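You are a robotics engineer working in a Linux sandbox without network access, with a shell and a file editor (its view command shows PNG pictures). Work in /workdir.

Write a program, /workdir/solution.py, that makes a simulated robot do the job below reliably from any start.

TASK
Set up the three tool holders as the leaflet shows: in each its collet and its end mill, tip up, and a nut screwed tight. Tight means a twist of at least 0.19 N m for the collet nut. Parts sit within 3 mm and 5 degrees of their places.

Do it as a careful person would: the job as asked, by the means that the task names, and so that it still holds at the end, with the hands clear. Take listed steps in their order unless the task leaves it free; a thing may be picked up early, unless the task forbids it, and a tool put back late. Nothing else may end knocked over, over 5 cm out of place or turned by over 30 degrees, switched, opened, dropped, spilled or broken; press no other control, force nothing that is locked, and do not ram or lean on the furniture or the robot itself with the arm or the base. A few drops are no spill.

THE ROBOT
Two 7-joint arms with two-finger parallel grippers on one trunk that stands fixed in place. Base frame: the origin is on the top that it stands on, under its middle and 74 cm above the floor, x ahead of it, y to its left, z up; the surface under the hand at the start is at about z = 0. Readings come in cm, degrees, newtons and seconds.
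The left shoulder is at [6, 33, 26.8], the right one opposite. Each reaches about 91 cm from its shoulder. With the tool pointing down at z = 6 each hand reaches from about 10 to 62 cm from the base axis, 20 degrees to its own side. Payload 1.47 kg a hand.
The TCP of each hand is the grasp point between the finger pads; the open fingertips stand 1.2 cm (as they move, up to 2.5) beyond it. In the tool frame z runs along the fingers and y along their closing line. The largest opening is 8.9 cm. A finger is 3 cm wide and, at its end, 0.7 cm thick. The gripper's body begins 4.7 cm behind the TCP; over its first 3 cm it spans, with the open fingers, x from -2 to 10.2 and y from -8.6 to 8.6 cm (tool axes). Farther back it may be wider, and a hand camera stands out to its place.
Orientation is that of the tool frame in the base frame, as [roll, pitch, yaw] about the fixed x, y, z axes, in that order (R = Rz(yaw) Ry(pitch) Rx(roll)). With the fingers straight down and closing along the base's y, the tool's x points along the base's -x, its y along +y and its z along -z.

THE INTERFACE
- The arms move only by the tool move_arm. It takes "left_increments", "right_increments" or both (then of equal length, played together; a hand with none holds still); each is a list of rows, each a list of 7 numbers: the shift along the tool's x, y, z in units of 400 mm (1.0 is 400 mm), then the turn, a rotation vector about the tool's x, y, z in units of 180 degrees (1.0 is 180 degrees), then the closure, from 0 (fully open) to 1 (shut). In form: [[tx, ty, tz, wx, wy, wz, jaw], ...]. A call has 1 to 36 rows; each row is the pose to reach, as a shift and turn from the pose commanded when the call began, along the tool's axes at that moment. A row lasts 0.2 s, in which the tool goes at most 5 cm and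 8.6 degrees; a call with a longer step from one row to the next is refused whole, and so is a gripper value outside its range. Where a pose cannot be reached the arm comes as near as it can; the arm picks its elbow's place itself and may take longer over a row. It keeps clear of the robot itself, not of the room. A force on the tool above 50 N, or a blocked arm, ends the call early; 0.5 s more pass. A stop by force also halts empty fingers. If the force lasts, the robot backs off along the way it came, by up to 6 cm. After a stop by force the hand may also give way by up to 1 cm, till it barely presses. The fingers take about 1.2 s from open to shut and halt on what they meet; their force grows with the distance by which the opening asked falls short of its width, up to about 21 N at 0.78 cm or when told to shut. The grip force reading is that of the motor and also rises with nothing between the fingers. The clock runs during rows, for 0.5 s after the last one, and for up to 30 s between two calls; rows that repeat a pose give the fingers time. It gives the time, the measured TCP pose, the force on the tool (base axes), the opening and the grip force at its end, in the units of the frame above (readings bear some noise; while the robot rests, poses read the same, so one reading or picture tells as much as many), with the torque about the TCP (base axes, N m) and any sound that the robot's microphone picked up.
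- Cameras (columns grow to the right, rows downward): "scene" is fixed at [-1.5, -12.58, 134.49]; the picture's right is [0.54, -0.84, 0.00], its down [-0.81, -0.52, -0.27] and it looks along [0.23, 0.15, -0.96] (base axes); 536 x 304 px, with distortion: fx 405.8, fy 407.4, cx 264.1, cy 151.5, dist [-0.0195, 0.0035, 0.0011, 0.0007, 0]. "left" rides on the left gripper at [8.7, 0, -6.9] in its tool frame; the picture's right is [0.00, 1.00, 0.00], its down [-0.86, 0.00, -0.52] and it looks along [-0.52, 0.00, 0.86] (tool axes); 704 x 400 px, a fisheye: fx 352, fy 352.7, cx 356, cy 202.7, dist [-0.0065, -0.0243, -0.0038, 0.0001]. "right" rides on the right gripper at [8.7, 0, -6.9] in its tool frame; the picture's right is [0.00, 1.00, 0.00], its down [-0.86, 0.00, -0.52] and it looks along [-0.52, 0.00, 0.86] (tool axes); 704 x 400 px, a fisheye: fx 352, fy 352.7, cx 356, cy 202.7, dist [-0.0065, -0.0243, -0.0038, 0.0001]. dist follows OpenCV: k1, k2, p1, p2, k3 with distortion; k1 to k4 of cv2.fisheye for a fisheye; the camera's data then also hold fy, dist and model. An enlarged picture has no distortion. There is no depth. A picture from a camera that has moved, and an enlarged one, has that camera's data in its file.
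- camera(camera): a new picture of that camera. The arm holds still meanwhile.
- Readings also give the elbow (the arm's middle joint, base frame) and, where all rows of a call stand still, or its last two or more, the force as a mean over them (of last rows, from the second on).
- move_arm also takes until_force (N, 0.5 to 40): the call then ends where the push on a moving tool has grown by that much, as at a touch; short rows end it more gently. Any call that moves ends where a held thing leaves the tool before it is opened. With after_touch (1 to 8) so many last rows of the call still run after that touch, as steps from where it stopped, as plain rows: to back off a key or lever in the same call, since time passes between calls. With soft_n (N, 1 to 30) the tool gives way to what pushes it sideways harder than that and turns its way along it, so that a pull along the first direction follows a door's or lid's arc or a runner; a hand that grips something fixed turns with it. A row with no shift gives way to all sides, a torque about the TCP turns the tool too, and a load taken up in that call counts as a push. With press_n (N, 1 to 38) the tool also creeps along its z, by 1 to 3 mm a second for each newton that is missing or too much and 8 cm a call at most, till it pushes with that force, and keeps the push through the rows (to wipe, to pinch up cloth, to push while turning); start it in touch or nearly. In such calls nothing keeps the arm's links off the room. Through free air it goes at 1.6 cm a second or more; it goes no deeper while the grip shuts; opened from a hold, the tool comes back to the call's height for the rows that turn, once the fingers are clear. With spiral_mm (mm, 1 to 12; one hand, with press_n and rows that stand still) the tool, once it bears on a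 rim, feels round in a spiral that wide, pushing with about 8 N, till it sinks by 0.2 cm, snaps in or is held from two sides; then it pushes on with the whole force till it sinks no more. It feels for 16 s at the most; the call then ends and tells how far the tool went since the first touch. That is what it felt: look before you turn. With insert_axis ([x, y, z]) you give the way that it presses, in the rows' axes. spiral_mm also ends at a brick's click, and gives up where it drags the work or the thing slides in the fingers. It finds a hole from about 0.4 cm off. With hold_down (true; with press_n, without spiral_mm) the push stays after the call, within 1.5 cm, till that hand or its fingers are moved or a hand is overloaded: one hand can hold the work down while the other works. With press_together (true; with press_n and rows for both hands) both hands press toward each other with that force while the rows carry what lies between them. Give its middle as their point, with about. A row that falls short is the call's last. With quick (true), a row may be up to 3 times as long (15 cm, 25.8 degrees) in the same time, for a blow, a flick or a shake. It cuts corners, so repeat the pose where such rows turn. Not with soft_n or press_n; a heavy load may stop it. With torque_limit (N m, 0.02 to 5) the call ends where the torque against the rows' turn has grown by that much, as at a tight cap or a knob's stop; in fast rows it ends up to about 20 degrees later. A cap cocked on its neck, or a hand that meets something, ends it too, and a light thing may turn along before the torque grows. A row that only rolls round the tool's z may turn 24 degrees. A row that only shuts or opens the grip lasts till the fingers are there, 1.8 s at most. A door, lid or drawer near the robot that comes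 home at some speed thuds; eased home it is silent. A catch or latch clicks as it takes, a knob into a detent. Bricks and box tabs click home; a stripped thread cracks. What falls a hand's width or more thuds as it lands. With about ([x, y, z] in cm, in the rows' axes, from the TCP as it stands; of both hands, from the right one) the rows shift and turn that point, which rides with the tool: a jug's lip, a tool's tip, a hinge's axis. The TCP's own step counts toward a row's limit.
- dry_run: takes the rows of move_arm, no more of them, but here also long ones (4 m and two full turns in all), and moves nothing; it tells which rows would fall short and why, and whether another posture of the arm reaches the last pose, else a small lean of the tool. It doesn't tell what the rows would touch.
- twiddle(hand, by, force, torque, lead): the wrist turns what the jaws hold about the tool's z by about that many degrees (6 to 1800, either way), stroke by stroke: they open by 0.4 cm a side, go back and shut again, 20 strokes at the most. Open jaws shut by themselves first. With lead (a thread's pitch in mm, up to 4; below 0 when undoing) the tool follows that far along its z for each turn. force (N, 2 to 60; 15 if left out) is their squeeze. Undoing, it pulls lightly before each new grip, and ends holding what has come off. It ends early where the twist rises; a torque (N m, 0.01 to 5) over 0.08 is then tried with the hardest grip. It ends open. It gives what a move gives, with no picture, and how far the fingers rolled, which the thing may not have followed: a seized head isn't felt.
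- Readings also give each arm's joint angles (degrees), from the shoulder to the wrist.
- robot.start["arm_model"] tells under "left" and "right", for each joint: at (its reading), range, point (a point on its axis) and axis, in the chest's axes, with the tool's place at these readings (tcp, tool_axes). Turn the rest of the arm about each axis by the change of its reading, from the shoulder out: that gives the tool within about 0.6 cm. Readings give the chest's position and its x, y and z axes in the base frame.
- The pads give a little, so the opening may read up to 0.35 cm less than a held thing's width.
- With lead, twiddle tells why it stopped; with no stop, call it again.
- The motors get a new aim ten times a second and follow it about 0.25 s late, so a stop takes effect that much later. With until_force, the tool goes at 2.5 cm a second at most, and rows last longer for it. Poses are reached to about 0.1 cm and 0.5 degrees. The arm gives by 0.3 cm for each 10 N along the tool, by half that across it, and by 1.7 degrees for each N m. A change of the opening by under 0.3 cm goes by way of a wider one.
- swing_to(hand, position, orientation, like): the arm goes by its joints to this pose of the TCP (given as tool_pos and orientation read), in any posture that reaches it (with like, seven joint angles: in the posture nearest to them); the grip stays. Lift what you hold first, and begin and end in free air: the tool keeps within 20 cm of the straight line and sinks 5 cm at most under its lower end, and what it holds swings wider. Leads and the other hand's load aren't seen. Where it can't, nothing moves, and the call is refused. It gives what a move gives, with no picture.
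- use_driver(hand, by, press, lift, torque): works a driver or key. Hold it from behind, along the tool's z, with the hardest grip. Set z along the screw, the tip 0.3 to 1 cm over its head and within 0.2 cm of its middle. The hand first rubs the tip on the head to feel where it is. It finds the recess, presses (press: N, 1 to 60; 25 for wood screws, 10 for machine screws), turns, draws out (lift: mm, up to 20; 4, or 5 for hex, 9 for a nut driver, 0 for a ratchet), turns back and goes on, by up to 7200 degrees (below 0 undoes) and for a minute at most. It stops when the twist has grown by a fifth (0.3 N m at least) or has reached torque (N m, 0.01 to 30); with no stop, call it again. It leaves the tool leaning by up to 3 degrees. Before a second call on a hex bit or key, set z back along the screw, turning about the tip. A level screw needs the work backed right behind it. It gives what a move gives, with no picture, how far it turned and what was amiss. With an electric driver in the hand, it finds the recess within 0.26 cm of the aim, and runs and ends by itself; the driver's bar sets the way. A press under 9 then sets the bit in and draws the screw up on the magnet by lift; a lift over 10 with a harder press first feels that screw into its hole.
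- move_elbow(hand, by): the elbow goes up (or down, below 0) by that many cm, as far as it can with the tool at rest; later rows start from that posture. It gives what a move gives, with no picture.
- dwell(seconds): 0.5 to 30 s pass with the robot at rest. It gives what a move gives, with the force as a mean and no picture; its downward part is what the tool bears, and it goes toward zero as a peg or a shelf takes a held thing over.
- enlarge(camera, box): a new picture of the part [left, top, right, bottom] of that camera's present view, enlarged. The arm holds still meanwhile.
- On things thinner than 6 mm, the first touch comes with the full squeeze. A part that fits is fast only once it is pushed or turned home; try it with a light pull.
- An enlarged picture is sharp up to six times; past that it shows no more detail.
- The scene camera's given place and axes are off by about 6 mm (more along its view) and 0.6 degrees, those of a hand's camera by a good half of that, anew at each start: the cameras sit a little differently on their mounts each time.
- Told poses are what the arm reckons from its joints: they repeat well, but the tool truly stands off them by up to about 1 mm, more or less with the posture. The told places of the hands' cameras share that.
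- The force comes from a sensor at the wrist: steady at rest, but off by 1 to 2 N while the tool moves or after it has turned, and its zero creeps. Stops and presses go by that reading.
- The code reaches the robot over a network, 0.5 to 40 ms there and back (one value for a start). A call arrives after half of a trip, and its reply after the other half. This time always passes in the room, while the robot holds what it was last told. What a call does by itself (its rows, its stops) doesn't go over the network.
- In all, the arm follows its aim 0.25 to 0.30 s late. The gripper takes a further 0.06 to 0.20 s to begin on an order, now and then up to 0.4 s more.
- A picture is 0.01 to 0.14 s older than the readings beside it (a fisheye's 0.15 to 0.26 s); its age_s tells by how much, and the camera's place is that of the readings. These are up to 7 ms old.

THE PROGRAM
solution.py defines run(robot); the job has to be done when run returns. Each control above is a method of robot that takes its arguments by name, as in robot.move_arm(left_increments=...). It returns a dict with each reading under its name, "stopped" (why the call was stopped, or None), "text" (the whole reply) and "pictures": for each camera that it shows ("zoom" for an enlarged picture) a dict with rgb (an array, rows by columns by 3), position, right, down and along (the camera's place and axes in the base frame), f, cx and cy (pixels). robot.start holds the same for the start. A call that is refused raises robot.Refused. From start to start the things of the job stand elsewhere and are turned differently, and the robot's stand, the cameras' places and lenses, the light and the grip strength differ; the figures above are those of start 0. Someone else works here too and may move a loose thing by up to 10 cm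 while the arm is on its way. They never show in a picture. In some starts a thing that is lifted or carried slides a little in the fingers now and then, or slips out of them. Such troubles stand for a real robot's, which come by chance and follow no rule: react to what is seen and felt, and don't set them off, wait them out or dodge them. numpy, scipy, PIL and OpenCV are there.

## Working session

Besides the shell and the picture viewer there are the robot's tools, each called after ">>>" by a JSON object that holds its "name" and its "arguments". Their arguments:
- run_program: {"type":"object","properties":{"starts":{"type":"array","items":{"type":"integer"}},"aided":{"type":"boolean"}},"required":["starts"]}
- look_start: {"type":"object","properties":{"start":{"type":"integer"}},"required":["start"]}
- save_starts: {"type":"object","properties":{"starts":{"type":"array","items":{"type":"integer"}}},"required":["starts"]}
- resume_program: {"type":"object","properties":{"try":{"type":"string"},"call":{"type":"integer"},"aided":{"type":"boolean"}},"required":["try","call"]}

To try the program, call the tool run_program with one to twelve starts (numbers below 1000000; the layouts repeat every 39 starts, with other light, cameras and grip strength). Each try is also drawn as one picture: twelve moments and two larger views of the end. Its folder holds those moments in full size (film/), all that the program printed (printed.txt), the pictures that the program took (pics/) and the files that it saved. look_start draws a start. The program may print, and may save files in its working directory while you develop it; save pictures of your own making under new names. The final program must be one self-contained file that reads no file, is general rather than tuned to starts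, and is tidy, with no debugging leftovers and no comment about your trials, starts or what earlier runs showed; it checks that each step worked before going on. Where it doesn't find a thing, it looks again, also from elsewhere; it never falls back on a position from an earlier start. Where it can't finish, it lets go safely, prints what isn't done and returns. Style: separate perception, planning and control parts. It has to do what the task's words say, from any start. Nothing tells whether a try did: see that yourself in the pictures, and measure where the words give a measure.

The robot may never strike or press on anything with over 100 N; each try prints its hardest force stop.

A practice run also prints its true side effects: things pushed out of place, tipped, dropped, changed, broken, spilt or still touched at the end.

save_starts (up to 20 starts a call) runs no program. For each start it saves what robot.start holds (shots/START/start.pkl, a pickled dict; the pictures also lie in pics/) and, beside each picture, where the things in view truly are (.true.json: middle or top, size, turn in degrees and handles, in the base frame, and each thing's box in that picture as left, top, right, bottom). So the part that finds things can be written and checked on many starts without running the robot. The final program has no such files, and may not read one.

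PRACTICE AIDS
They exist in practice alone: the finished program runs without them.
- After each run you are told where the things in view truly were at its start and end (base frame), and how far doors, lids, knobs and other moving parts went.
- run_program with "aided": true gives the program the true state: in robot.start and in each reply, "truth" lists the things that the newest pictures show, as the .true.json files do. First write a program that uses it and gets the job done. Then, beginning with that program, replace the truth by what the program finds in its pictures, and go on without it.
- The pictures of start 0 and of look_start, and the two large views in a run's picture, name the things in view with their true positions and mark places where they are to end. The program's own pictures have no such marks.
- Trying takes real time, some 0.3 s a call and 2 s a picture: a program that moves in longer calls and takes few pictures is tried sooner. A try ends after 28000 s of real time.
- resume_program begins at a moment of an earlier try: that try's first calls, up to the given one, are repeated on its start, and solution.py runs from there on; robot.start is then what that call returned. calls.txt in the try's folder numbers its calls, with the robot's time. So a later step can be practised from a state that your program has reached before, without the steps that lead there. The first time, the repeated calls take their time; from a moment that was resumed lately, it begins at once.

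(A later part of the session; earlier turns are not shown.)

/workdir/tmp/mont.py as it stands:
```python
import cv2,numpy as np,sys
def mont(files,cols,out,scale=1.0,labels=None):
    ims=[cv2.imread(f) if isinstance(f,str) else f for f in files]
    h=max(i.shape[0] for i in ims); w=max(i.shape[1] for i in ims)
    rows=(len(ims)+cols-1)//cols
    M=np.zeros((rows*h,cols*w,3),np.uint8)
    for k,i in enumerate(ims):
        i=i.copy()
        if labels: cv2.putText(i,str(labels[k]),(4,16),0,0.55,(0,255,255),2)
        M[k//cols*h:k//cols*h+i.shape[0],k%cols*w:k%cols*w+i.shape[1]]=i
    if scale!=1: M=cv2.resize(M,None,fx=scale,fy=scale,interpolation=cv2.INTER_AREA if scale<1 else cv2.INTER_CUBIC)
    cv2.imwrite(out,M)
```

View /workdir/tmp/m0.png

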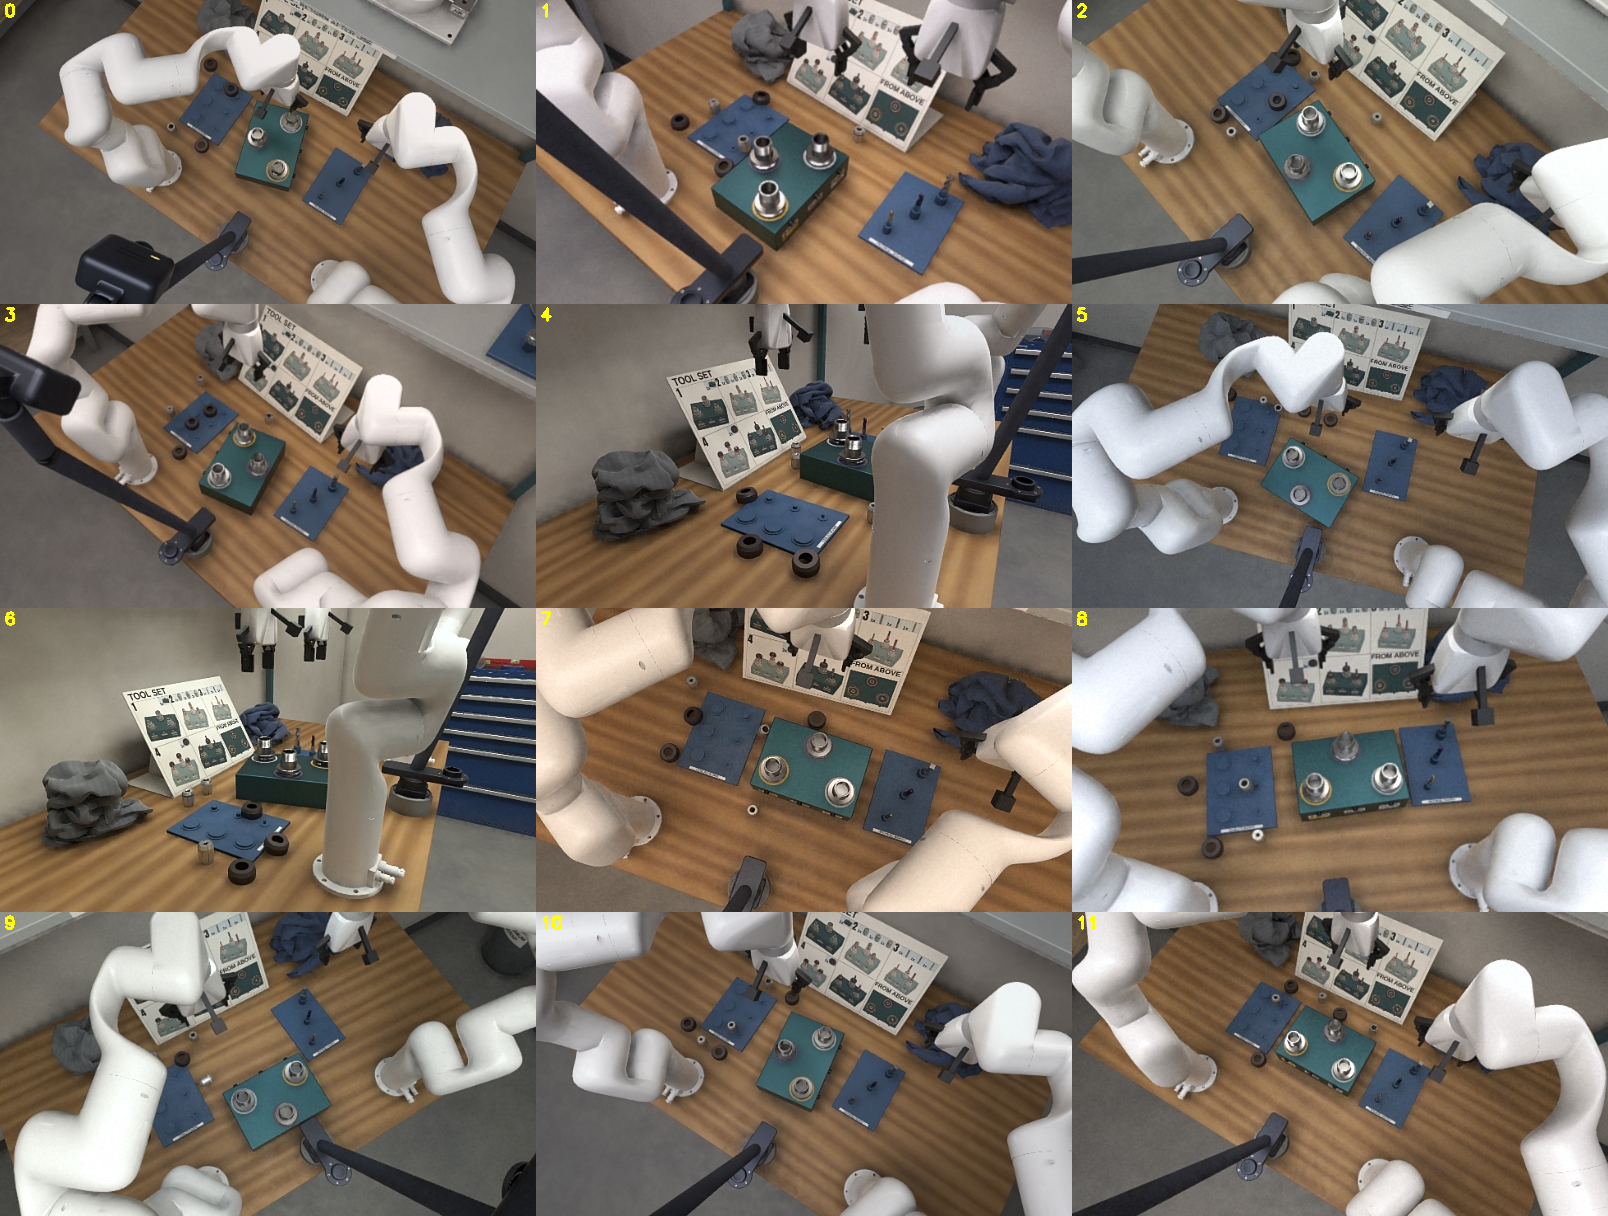

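View /workdir/tmp/l0.png

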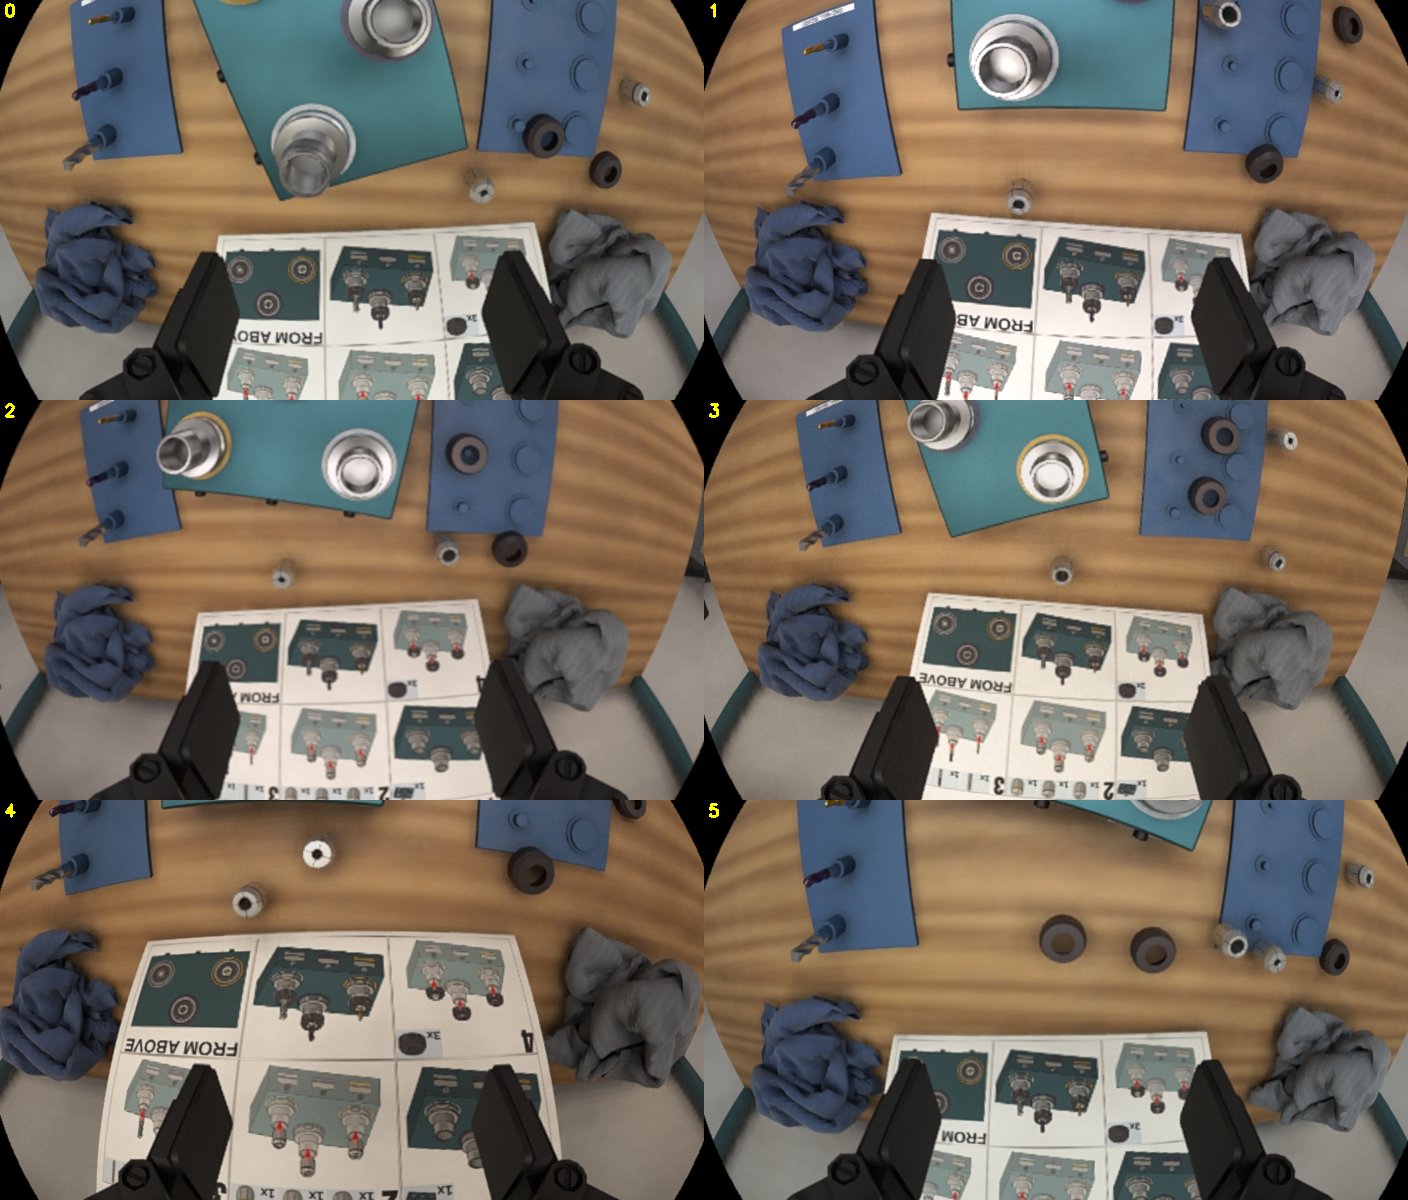

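```bash
cd /workdir; cat > tmp/base.py <<'E'
import numpy as np, cv2, json, pickle, math, time
from scipy.spatial.transform import Rotation as Rot
def Rof(o): return Rot.from_euler('xyz',o,degrees=True).as_matrix()
def down(yaw,pitch=0):
    return Rot.from_euler('z',yaw,degrees=True).as_matrix()@Rot.from_euler('y',-pitch,degrees=True).as_matrix()@np.diag([-1.,1,-1])
class Bot:
    def __init__(s,robot):
        s.r=robot; s.last=robot.start
        s.p={h:np.array(s.last[h+'_tool_pos'],float) for h in('left','right')}
        s.R={h:Rof(s.last[h+'_orientation']) for h in('left','right')}
        s.jaw={h:0.0 for h in('left','right')}
        s.n=0
    def sync(s,h):
        s.p[h]=np.array(s.last[h+'_tool_pos'],float); s.R[h]=Rof(s.last[h+'_orientation'])
    def go(s,h,p,R=None,jaw=None,step=4.0,astep=8.0,hold=0,**kw):
        p=np.array(p,float); R=s.R[h] if R is None else R; jaw=s.jaw[h] if jaw is None else jaw
        while True:
            d=s.R[h].T@(p-s.p[h]); w=Rot.from_matrix(s.R[h].T@R).as_rotvec(degrees=True)
            n=int(max(1,math.ceil(np.linalg.norm(d)/step),math.ceil(np.linalg.norm(w)/astep)))
            m=min(n,36-hold)
            rows=[list(d*k/n/40)+list(w*k/n/180)+[jaw] for k in range(1,m+1)]
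            rows+= [rows[-1]]*hold
            s.last=s.r.move_arm(**{h+'_increments':[[float(x) for x in r] for r in rows]},**kw)
            s.jaw[h]=jaw
            if s.last['stopped']:
                s.sync(h); print('stopped',s.last['stopped']); break
            s.p[h]=s.p[h]+s.R[h]@d*m/n; s.R[h]=s.R[h]@Rot.from_rotvec(w*m/n,degrees=True).as_matrix()
            if m==n: break
        return s.last
    def show(s,h,tag=''):
        l=s.last
        print(tag,'t',l['time_s'],'pos',l[h+'_tool_pos'],'ori',l[h+'_orientation'],'F',l[h+'_force'],'M',l[h+'_moment'],'w',l[h+'_gripper_width'],'ff',l[h+'_finger_force'],'stop',l['stopped'])
    def save(s,pic,name):
        cv2.imwrite(name+'.png',pic['rgb'][:,:,::-1]); pickle.dump({k:v for k,v in pic.items() if k!='rgb'},open(name+'.pkl','wb'))
    def cam(s,c,name=None):
        r=s.r.camera(camera=c); pic=r['pictures'][c]
        if name: s.save(pic,name)
        return pic
    def zoom(s,c,box,name=None):
        r=s.r.enlarge(camera=c,box=[int(b) for b in box]); pic=r['pictures']['zoom']
        if name: s.save(pic,name)
        return pic
E
cat tmp/base.py > solution.py; cat >> solution.py <<'E'
def run(robot):
    b=Bot(robot)
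    print(robot.start.keys())
    print(json.dumps(robot.start.get('truth'))[:3000])
    t=time.time()
    r=b.go('left',[40,11,36],down(0,25))
    print(r.keys(), r['text'], r['pictures'].keys(), time.time()-t)
    b.cam('left','lf')
    t=time.time()
    p=b.zoom('left',[176,100,536,400],'lf_z'); print({k:(v if k!='rgb' else v.shape) for k,v in p.items()},time.time()-t)
    r=robot.enlarge(camera='left',box=[300,150,400,250]); print(r['text'], r.keys())
    b.go('left',[38,11,25],down(0,25))
    b.cam('left','lf2')
    for i in range(3):
        for j in range(2):
            b.zoom('left',[146+140*i,90+j*140,146+140*(i+1)+10,90+(j+1)*140+10],f'lf_{i}{j}')
E
```

```text
(no output)
```

>>> {"name": "run_program", "arguments": {"starts": [0], "aided": true}}

```text
start 0: the program ran to its end; ended at 3 s after 12 calls; force stops 0; side effects: none; picture: runs/004_start0/film.png
truly, at the start (base frame, cm): setting block middle [32.1, 5.6, 6.7], turned 18.0 degrees; small collet middle [48.0, 22.3, 2.1], turned 167.0 degrees; small end mill middle [26.9, -16.5, 4.6], turned -90.0 degrees; medium collet middle [34.4, 42.8, 2.1], turned -142.0 degrees; medium end mill middle [33.9, -19.5, 5.0], turned -90.0 degrees; large collet middle [18.7, 38.4, 2.1], turned -27.0 degrees; large end mill middle [40.9, -22.5, 5.4], turned -90.0 degrees; collet nut middle [46.0, 41.8, 1.1], turned -174.0 degrees; collet nut middle [19.4, 26.5, 1.1], turned 114.0 degrees; collet nut middle [41.8, 29.6, 2.0], turned -177.0 degrees; end mill board middle [33.5, -19.5, 1.7], turned -90.0 degrees; leaflet middle [65.0, 11.8, 13.3], turned -87.0 degrees; collet board middle [33.5, 30.5, 0.9], turned -90.0 degrees; blue t-shirt middle [61.9, -34.3, 4.4], its own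 corners (two of the hem, then the upper outer ends) [[61.8, -22.0, 0.2], [62.6, -36.2, 0.1], [52.3, -24.1, 0.1], [67.6, -27.1, 0.1]], the middle of its top edge [58.5, -47.9, 0.5], 13% lying open; window housing middle [54.5, -10.5, 73.6], turned -90.0 degrees
truly, at the end (base frame, cm): setting block middle [32.1, 5.6, 6.7], turned 18.0 degrees; small collet middle [48.0, 22.3, 2.1], turned 167.0 degrees; small end mill middle [26.9, -16.5, 4.6], turned -90.0 degrees; medium collet middle [34.4, 42.8, 2.1], turned -142.0 degrees; medium end mill middle [33.9, -19.5, 5.0], turned -90.0 degrees; large collet middle [18.7, 38.4, 2.1], turned -27.0 degrees; large end mill middle [40.9, -22.5, 5.4], turned -90.0 degrees; collet nut middle [46.0, 41.8, 1.1], turned -174.0 degrees; collet nut middle [19.4, 26.5, 1.1], turned 114.0 degrees; collet nut middle [41.8, 29.6, 2.0], turned -177.0 degrees; leaflet middle [65.0, 11.8, 13.3], turned -87.0 degrees; end mill board middle [33.5, -19.5, 1.7], turned -90.0 degrees; collet board middle [33.5, 30.5, 0.9], turned -90.0 degrees; blue t-shirt middle [61.9, -34.3, 4.4], its own corners (two of the hem, then the upper outer ends) [[61.8, -22.0, 0.2], [62.6, -36.2, 0.1], [52.3, -24.1, 0.1], [67.6, -27.1, 0.1]], the middle of its top edge [58.5, -47.9, 0.5], 13% lying open; window housing middle [54.5, -10.5, 73.6], turned -90.0 degrees
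 {"name": "end mill board", "centre": [33.5, -19.5, 1.7], "size": [15.0, 22.0, 3.4], "yaw": -90.0, "tilt": 0, "foot_top_z": [0.0, 3.4]}, {"name": "leaflet", "centre": [65.0, 11.8, 13.3], "size": [42.0, 19.3, 26.5], "yaw": -87.0, "tilt": 0, "foot_top_z": [0.0, 26.5]}, {"name": "collet board", "centre": [33.5, 30.5, 0.9], "size": [17.0, 22.0, 1.8], "yaw": -90.0, "tilt": 0, "foot_top_z": [0.0, 1.8]}, {"name": "blue t-shirt", "centre": [61.9, -34.3, 4.4], "corners": [[50.5, -24.2, 3.9], [52.1, -43.7, 0.2], [70.6, -41.5, 4.7], [67.7, -23.5, 1.3]], "top_z": 14.2, "own_corners": [[61.8, -22.0, 0.2], [62.6, -36.2, 0.1], [52.3, -24.1, 0.1], [67.6, -27.1, 0.1]], "lies_open": 0.13, "neck": [58.5, -47.9, 0.5]}, {"name": "window housing", "centre": [54.5, -10.5, 73.6], "size": [19.0, 14.0, 7.2], "yaw": -90.0, "tilt": 0, "foot_top_z": [70.0, 77.2]}]
dict_keys(['stopped', 'text', 'time_s', 'left_tool_pos', 'left_orientation', 'left_force', 'left_moment', 'left_gripper_width', 'left_finger_force', 'left_joint angles', 'left_elbow', 'right_tool_pos', 'right_orientation', 'right_force', 'right_moment', 'right_gripper_width', 'right_finger_force', 'right_joint angles', 'right_elbow', "left joints allow a turn about the tool's z of", 'chest position', 'chest axes', 'truth', 'pictures']) time_s: 1.4
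left_tool_pos: [40.0, 10.97, 36.04]
left_orientation: [-179.9, 24.8, -179.9]
left_force: [0.2, -0.3, 0.0]
left_moment: [0.06, 0.0, 0.02]
left_gripper_width: 8.88
left_finger_force: 0.0
left_joint angles: [34.1, -30.0, 5.3, 130.5, -14.6, 60.6, -135.7]
left_elbow: [-2.7, 38.3, 54.8]
right_tool_pos: [40.56, -22.17, 30.84]
right_orientation: [-179.9, -0.1, 180.0]
right_force: [-0.3, 0.3, 0.0]
right_moment: [-0.04, -0.05, 0.0]
right_gripper_width: 8.88
right_finger_force: 0.0
right_joint angles: [77.9, -36.2, -45.6, 124.6, -25.2, 83.3, -138.5]
right_elbow: [6.7, -47.82, 52.61]
left joints allow a turn about the tool's z of: [50.0, -360.0]
chest position: [-0.0, 0.01, 26.79]
chest axes: [[1.0, 0.0, 0.0], [0.0, 1.0, 0.0], [0.0, 0.0, 1.0]] dict_keys([]) 1.4448208808898926
{'position': array([29.3 , 10.98, 38.68]), 'right': array([-0.0019,  1.    , -0.0023]), 'down': array([0.5599, 0.003 , 0.8286]), 'along': array([ 8.286e-01,  3.000e-04, -5.599e-01]), 'f': 540.4, 'cx': 351.9, 'cy': 249.1, 'age_s': 0.229, 'rgb': (704, 704, 3)} 1.1966264247894287
6.94 times; it has an f, cx and cy of its own dict_keys(['stopped', 'text', '6.94 times; it has an f, cx and cy of its own', 'truth', 'pictures'])
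```

```bash
cd /workdir; ls -R runs/004_start0 | head -60; cat runs/004_start0/calls.txt; head -c 1500 runs/004_start0/printed.txt
```

```text
runs/004_start0:
calls.txt
film
film.png
lf.pkl
lf.png
lf2.pkl
lf2.png
lf_00.pkl
lf_00.png
lf_01.pkl
lf_01.png
lf_10.pkl
lf_10.png
lf_11.pkl
lf_11.png
lf_20.pkl
lf_20.png
lf_21.pkl
lf_21.png
lf_z.pkl
lf_z.png
pics
printed.txt
solution.py

runs/004_start0/film:
00_0s.png
01_0s.png
02_0s.png
03_0s.png
04_0s.png
05_0s.png
06_3s.png
07_3s.png
08_3s.png
09_3s.png
10_3s.png
11_3s.png

runs/004_start0/pics:
000_left.json
000_left.png
000_right.json
000_right.png
000_scene.json
000_scene.png
002_left.json
002_left.png
003_zoom.json
003_zoom.png
004_zoom.json
004_zoom.png
006_left.json
006_left.png
007_zoom.json
007_zoom.png
008_zoom.json
008_zoom.png
009_zoom.json
1 1.4 s move_arm
2 1.4 s camera
3 1.4 s enlarge
4 1.5 s enlarge
5 2.6 s move_arm
6 2.7 s camera
7 2.7 s enlarge
8 2.8 s enlarge
9 2.8 s enlarge
10 2.9 s enlarge
11 2.9 s enlarge
12 3.0 s enlarge
dict_keys(['stopped', 'text', 'time_s', 'left_tool_pos', 'left_orientation', 'left_force', 'left_moment', 'left_gripper_width', 'left_finger_force', 'left_joint angles', 'left_elbow', 'right_tool_pos', 'right_orientation', 'right_force', 'right_moment', 'right_gripper_width', 'right_finger_force', 'right_joint angles', 'right_elbow', 'chest position', 'chest axes', 'truth', 'pictures', 'arm_model'])
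[{"name": "setting block", "centre": [32.1, 5.6, 6.7], "size": [26.0, 19.1, 13.3], "yaw": 18.0, "tilt": 0, "foot_top_z": [0.0, 13.3]}, {"name": "small collet", "centre": [48.0, 22.3, 2.1], "size": [3.0, 3.0, 4.1], "yaw": 167.0, "tilt": 0, "foot_top_z": [0.0, 4.1]}, {"name": "small end mill", "centre": [26.9, -16.5, 4.6], "size": [0.8, 0.8, 7.5], "yaw": -90.0, "tilt": 0, "foot_top_z": [0.8, 8.3]}, {"name": "medium collet", "centre": [34.4, 42.8, 2.1], "size": [3.0, 3.0, 4.1], "yaw": -142.0, "tilt": 0, "foot_top_z": [0.0, 4.1]}, {"name": "medium end mill", "centre": [33.9, -19.5, 5.0], "size": [1.2, 1.2, 8.3], "yaw": -90.0, "tilt": 0, "foot_top_z": [0.8, 9.1]}, {"name": "large collet", "centre": [18.7, 38.4, 2.1], "size": [3.0, 3.0, 4.1], "yaw": -27.0, "tilt": 0, "foot_top_z": [0.0, 4.1]}, {"name": "large end mill", "centre": [40.9, -22.5, 5.4], "size": [1.6, 1.6, 9.2], "yaw": -90.0, "tilt": 0, "foot_top_z": [0.8, 10.0]}, {"name": "collet nut", "centre": [46.0, 41.8, 1.1], "size": [5.0, 5.0, 2.2], "yaw": -174.0, "tilt": 0, "foot_top_z": [0.0, 2.3]}, {"name": "collet nut", "centre": 
```

View /workdir/runs/004_start0/film.png

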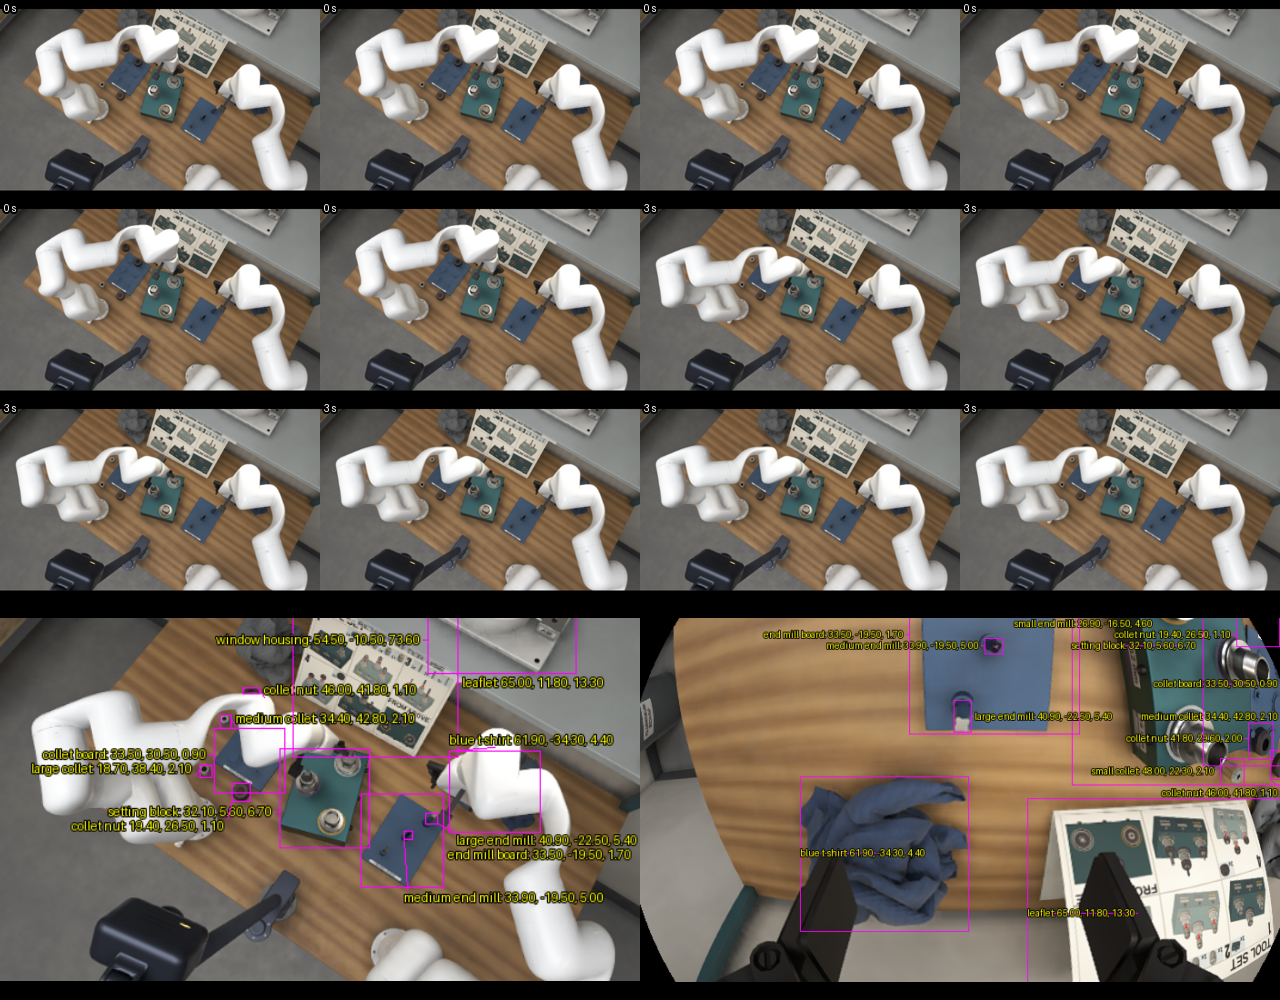

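```bash
cd /workdir; python3 -c "
import sys,cv2; sys.path.insert(0,'tmp')
from mont import mont
d='runs/004_start0/'
ims=[cv2.rotate(cv2.imread(d+f'lf_{i}{j}.png'),cv2.ROTATE_180) for j in (1,0) for i in (2,1,0)]
mont(ims,3,'tmp/a.png',0.9)
mont([cv2.rotate(cv2.imread(d+f),cv2.ROTATE_180) for f in ('lf_z.png','lf2.png')],2,'tmp/b.png')
"
```

```text
(no output)
```

View /workdir/tmp/a.png

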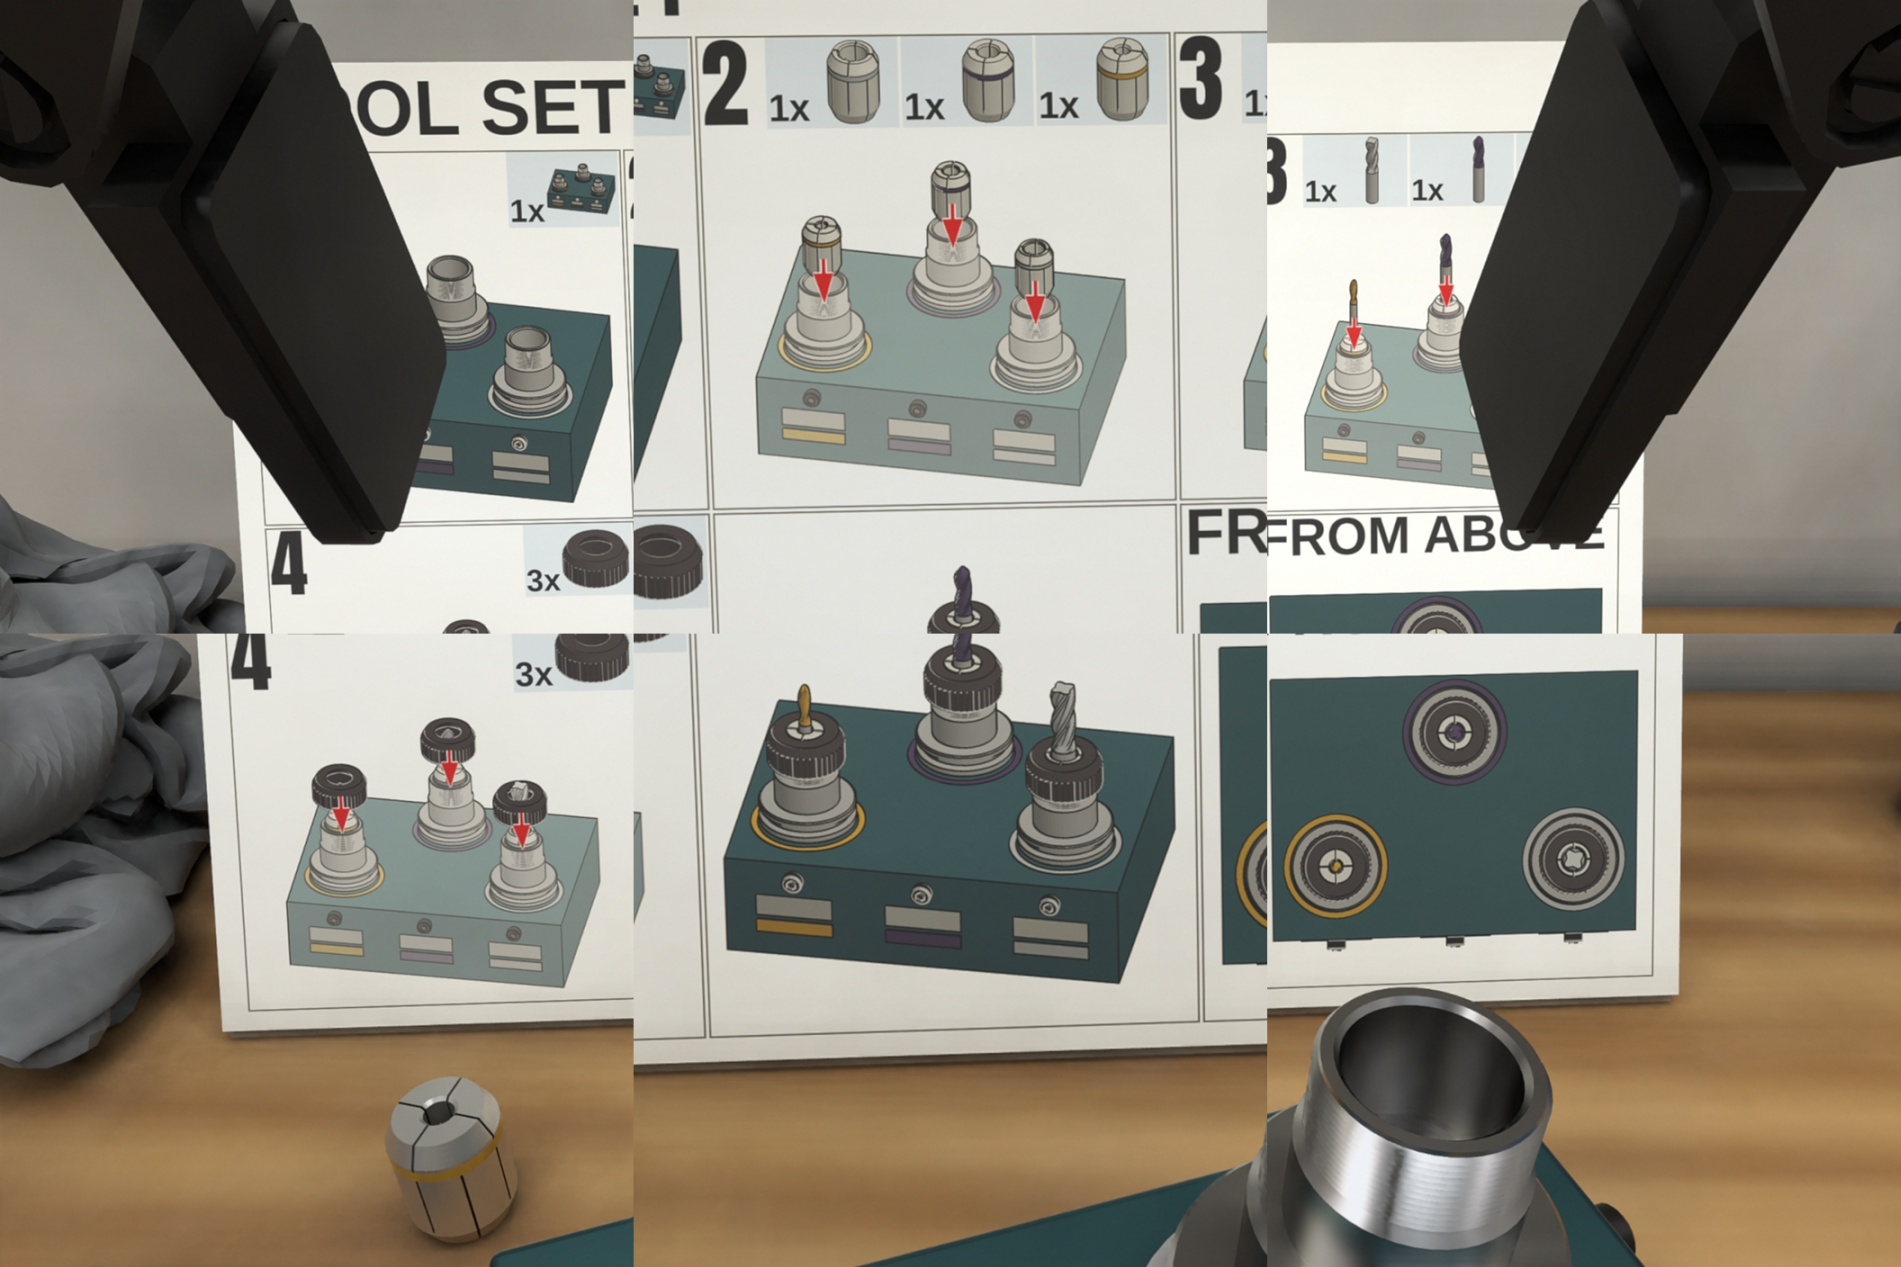

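View /workdir/tmp/b.png

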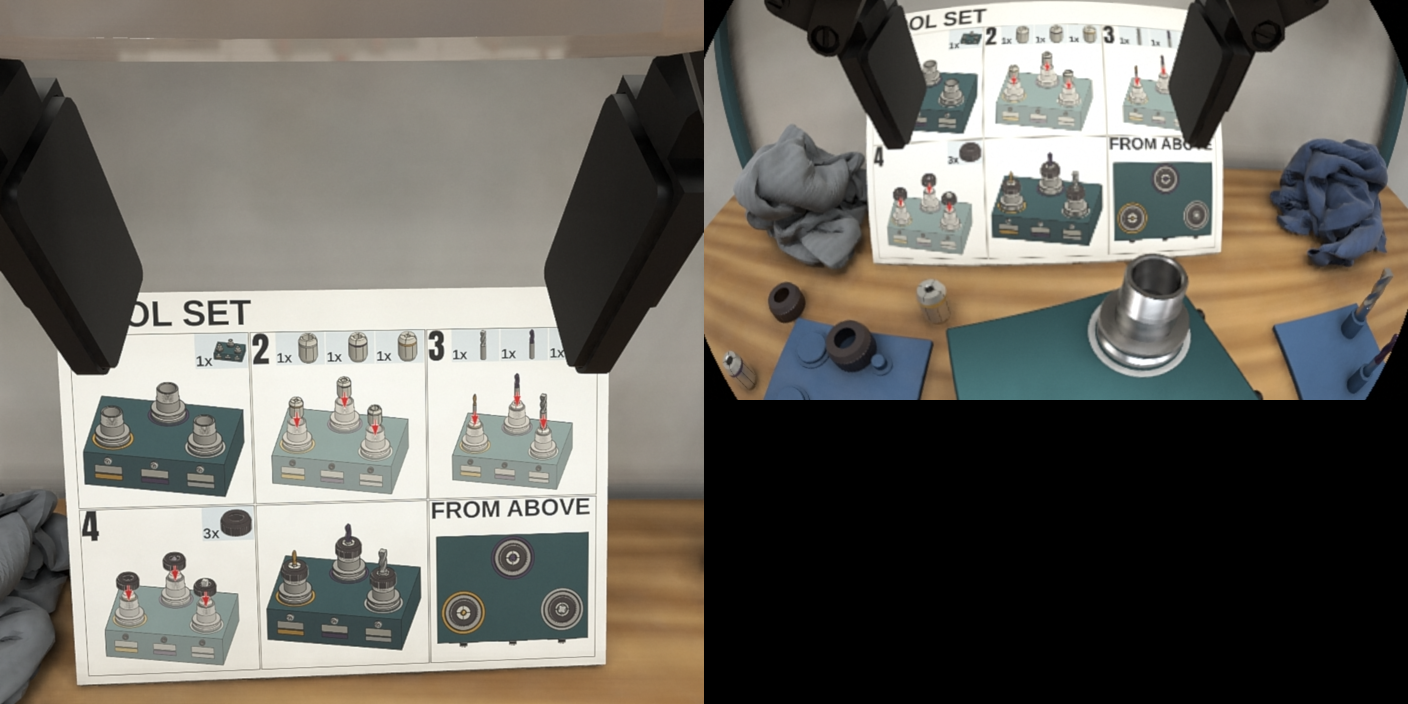

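```bash
cd /workdir; cat > tmp/truth.py <<'E'
import json
def truth(s):
    T={}
    for c in ('scene','left','right'):
        for t in json.load(open(f'/workdir/shots/{s}/pics/000_{c}.true.json'))['things']:
            T[(t['name'],tuple(t.get('centre',())))]=t
    return list(T.values())
E
python3 - <<'E'
import sys; sys.path.insert(0,'/workdir/tmp')
from truth import truth
import pickle
names=set()
for s in range(39):
    T=truth(s)
    names|={t['name'] for t in T}
    o=f'{s:2d} '
    for t in sorted(T,key=lambda t:t['name']):
        if t['name'].endswith('collet') or t['name']=='collet nut':
            c=t['centre']; o+=f"{t['name'][0].upper() if t['name']!='collet nut' else 'n'}({c[0]},{c[1]},{c[2]}"+(f",t{t['tilt']}" if t['tilt'] else '')+') '
    print(o)
print(names)
for s in range(39):
    for t in truth(s):
        if 'end mill' in t['name'] and 'board' not in t['name'] and (t['tilt'] or t['foot_top_z'][0]!=0.8): print(s,t)
        if 'window' in t['name'] or t['name'] not in ('collet nut',) and not any(k in t['name'] for k in('collet','mill','shirt','leaflet','block')): print(s,t['name'],t.get('centre'),t.get('size'))
E
```

```text
 0 n(46.0,41.8,1.1) n(19.4,26.5,1.1) n(41.8,29.6,2.0,t2) L(18.7,38.4,2.1) M(34.4,42.8,2.1) S(48.0,22.3,2.1) 
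 1 n(24.9,44.3,1.1) n(20.7,23.0,1.6,t11) n(45.3,33.0,1.8,t16) L(28.4,23.6,2.9) M(49.5,3.3,2.1) S(34.3,40.5,2.1) 
 2 n(20.3,29.5,1.5,t10) n(34.0,21.1,1.9) n(46.3,28.8,1.6,t11) L(46.4,19.4,2.1) M(19.2,22.2,2.1) S(49.6,-1.4,2.1) 
 3 n(30.0,31.4,2.0,t3) n(18.9,26.6,1.1) n(38.2,30.4,1.9) L(48.9,11.7,2.1) M(46.3,42.9,2.1) S(28.7,41.0,2.1) 
 4 n(22.7,31.1,1.5,t10) n(34.3,32.0,1.1) n(46.0,18.1,1.6,t12) L(17.5,10.9,2.1) M(49.6,-10.1,2.1) S(45.3,-3.2,2.1) 
 5 n(44.9,14.3,1.1) n(43.8,4.4,1.1) n(44.1,41.8,1.1) L(42.4,22.4,2.9) M(31.6,42.1,2.1) S(43.9,28.2,2.9) 
 6 n(31.6,24.2,2.0,t3) n(22.4,42.8,1.1) n(20.7,32.7,1.6,t11) L(49.0,19.1,2.1) M(48.7,26.8,2.1) S(30.6,42.6,2.1) 
 7 n(36.4,29.7,1.8,t17) n(25.0,31.9,1.1) n(46.0,-2.0,1.1) L(38.3,10.3,2.3,t22) M(17.8,5.6,2.1) S(44.9,33.1,2.1) 
 8 n(48.0,7.6,1.1) n(35.9,33.5,1.1) n(19.3,27.6,1.1) L(33.2,18.5,3.0,t5) M(46.0,25.1,2.1) S(20.3,16.3,2.1) 
 9 n(45.0,43.2,1.1) n(44.4,22.0,1.6,t13) n(28.9,43.2,1.1) L(34.3,18.6,1.5,t90) M(48.8,15.5,2.1) S(48.9,29.4,2.1) 
10 n(21.2,42.6,1.1) n(18.5,27.9,1.1) n(47.5,18.0,1.1) L(47.4,27.3,2.1) M(27.6,28.4,3.0,t6) S(18.7,34.4,2.1) 
11 n(47.7,23.3,1.1) n(19.5,18.2,1.1) n(46.7,3.0,1.1) L(46.8,-9.6,2.1) M(39.9,23.9,2.9) S(48.6,11.1,2.1) 
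12 n(18.7,28.1,1.1) n(42.1,36.8,1.1) n(40.7,29.6,2.1) L(31.4,22.3,2.9) M(49.2,23.6,1.5,t90) S(47.3,16.5,2.1) 
13 n(17.1,8.7,1.1) n(22.7,23.0,1.7,t14) n(48.1,-5.0,1.1) L(37.6,20.7,2.9) M(48.8,17.0,1.5,t90) S(24.8,29.2,2.1) 
14 n(41.7,33.8,1.1) n(40.6,17.3,2.0,t3) n(19.2,22.4,1.1) L(48.3,22.5,2.1) M(48.1,14.5,2.1) S(22.7,15.1,2.9) 
15 n(25.4,40.6,1.6,t12) n(20.4,26.0,1.5,t11) n(47.1,42.1,1.1) L(49.4,1.9,2.1) M(30.2,33.8,3.0,t5) S(47.8,22.4,2.1) 
16 n(18.2,35.3,1.1) n(47.3,16.3,1.1) n(40.6,42.2,1.1) L(48.6,5.8,2.1) M(46.4,35.4,2.1) S(27.5,41.8,2.1) 
17 n(33.9,37.0,1.1) n(17.9,5.7,1.1) n(24.1,37.2,1.1) L(49.1,1.8,2.1) M(38.7,22.3,2.9,t5) S(46.7,19.7,2.1) 
18 n(18.8,41.4,1.6,t11) n(36.9,42.3,1.1) n(15.6,23.4,1.6,t11) L(43.3,6.4,2.1) M(12.5,8.9,2.1) S(15.9,30.4,2.1) 
19 n(26.3,29.5,1.8,t18) n(18.0,27.8,1.1) n(41.3,31.3,1.5,t10) L(47.0,22.8,2.1) M(38.1,8.1,1.5,t90) S(26.1,19.8,2.9) 
20 n(37.1,27.5,2.0,t2) n(18.5,34.7,1.1) n(27.0,42.6,1.1) L(34.6,42.5,1.5,t90) M(17.6,0.5,2.1) S(44.1,41.3,2.1) 
21 n(27.2,13.0,2.0,t3) n(19.1,25.8,1.1) n(35.9,29.6,1.1) L(47.4,26.0,2.1) M(44.3,-12.3,2.1) S(48.3,0.2,2.1) 
22 n(16.7,39.9,1.6,t11) n(30.7,42.7,1.1) n(15.9,29.8,1.6,t12) L(34.7,23.2,2.9) M(43.4,24.5,2.1) S(12.0,20.4,2.1) 
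23 n(30.3,36.2,1.5,t10) n(38.7,37.9,1.1) n(20.3,33.7,1.5,t10) L(29.0,23.3,2.9) M(20.1,27.1,2.1) S(17.0,-4.5,2.1) 
24 n(17.0,33.1,1.1) n(24.1,43.2,1.1) n(50.0,30.5,1.1) L(33.6,-6.4,2.1) M(18.6,38.9,2.1) S(41.7,44.5,2.1) 
25 n(48.1,17.8,1.1) n(35.1,33.6,1.1) n(27.2,14.8,2.0,t3) L(25.8,28.6,2.9) M(17.0,10.8,2.1) S(38.9,13.3,2.9) 
26 n(18.7,35.5,1.6,t12) n(41.7,32.3,1.5,t10) n(42.4,23.4,1.1) L(17.9,19.5,2.9) M(32.8,22.0,2.9) S(12.5,22.8,2.1) 
27 n(27.6,32.3,1.1) n(27.2,20.7,1.9) n(34.1,33.6,1.1) L(38.2,2.9,2.1) M(40.7,20.9,2.1) S(10.7,24.4,2.1) 
28 n(20.4,22.6,1.6,t11) n(26.4,38.4,1.1) n(46.7,36.5,1.1) L(47.9,-2.3,2.1) M(18.4,14.8,2.1) S(32.2,18.2,2.9) 
29 n(29.1,30.2,1.9) n(43.1,20.1,1.6,t11) n(44.0,8.4,1.1) L(48.1,38.1,2.1) M(19.0,31.3,2.1) S(43.0,27.4,2.9,t5) 
30 n(15.5,11.6,1.6,t11) n(30.5,29.2,1.1) n(12.9,21.6,1.1) L(42.9,7.7,2.1) M(20.9,25.6,2.1) S(32.7,15.0,2.9) 
31 n(37.9,42.6,1.1) n(47.8,25.4,1.1) n(28.4,43.5,1.1) L(47.8,13.5,2.1) M(20.3,36.2,2.1) S(47.5,7.1,2.1) 
32 n(25.8,28.9,1.9) n(41.4,20.6,1.6,t11) n(43.5,12.1,1.1) L(24.6,18.6,2.9) M(42.9,-1.3,2.1) S(17.7,33.4,2.1) 
33 n(15.8,25.7,1.6,t12) n(32.2,31.9,1.1) n(40.5,28.6,1.6,t12) L(40.6,-0.7,2.1) M(25.8,30.6,2.1) S(38.1,21.6,2.9) 
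34 n(25.9,15.9,2.0,t3) n(41.5,30.1,1.7,t14) n(47.4,19.6,1.1) L(34.0,33.5,1.5,t90) M(28.3,32.7,1.5,t90) S(17.6,26.3,2.1) 
35 n(22.0,39.1,1.1) n(34.8,38.9,1.1) n(41.4,6.0,1.1) L(12.0,12.3,2.1) M(41.1,19.7,2.1) S(13.5,19.3,2.1) 
36 n(43.3,18.0,1.1) n(12.5,15.4,1.1) n(41.9,31.4,1.6,t12) L(22.4,35.4,2.1) M(21.2,19.2,2.9,t5) S(14.0,-6.7,2.1) 
37 n(16.6,18.9,1.7,t16) n(24.7,39.6,1.1) n(28.6,15.4,1.7,t15) L(42.2,25.8,2.1) M(29.0,24.9,2.9) S(41.8,36.4,2.1) 
38 n(12.1,4.0,1.1) n(16.4,26.5,1.1) n(42.8,-10.0,1.1) L(14.0,-12.3,2.1) M(31.3,5.3,2.3,t46) S(13.9,12.2,1.5,t90) 
{'grey t-shirt', 'window housing', 'medium end mill', 'collet nut', 'medium collet', 'large end mill', 'collet board', 'small end mill', 'large collet', 'leaflet', 'blue t-shirt', 'small collet', 'setting block', 'end mill board'}
0 window housing [54.5, -10.5, 73.6] [19.0, 14.0, 7.2]
31 window housing [54.5, -10.5, 73.6] [19.0, 14.0, 7.2]
35 window housing [49.5, -15.5, 73.6] [19.0, 14.0, 7.2]
```

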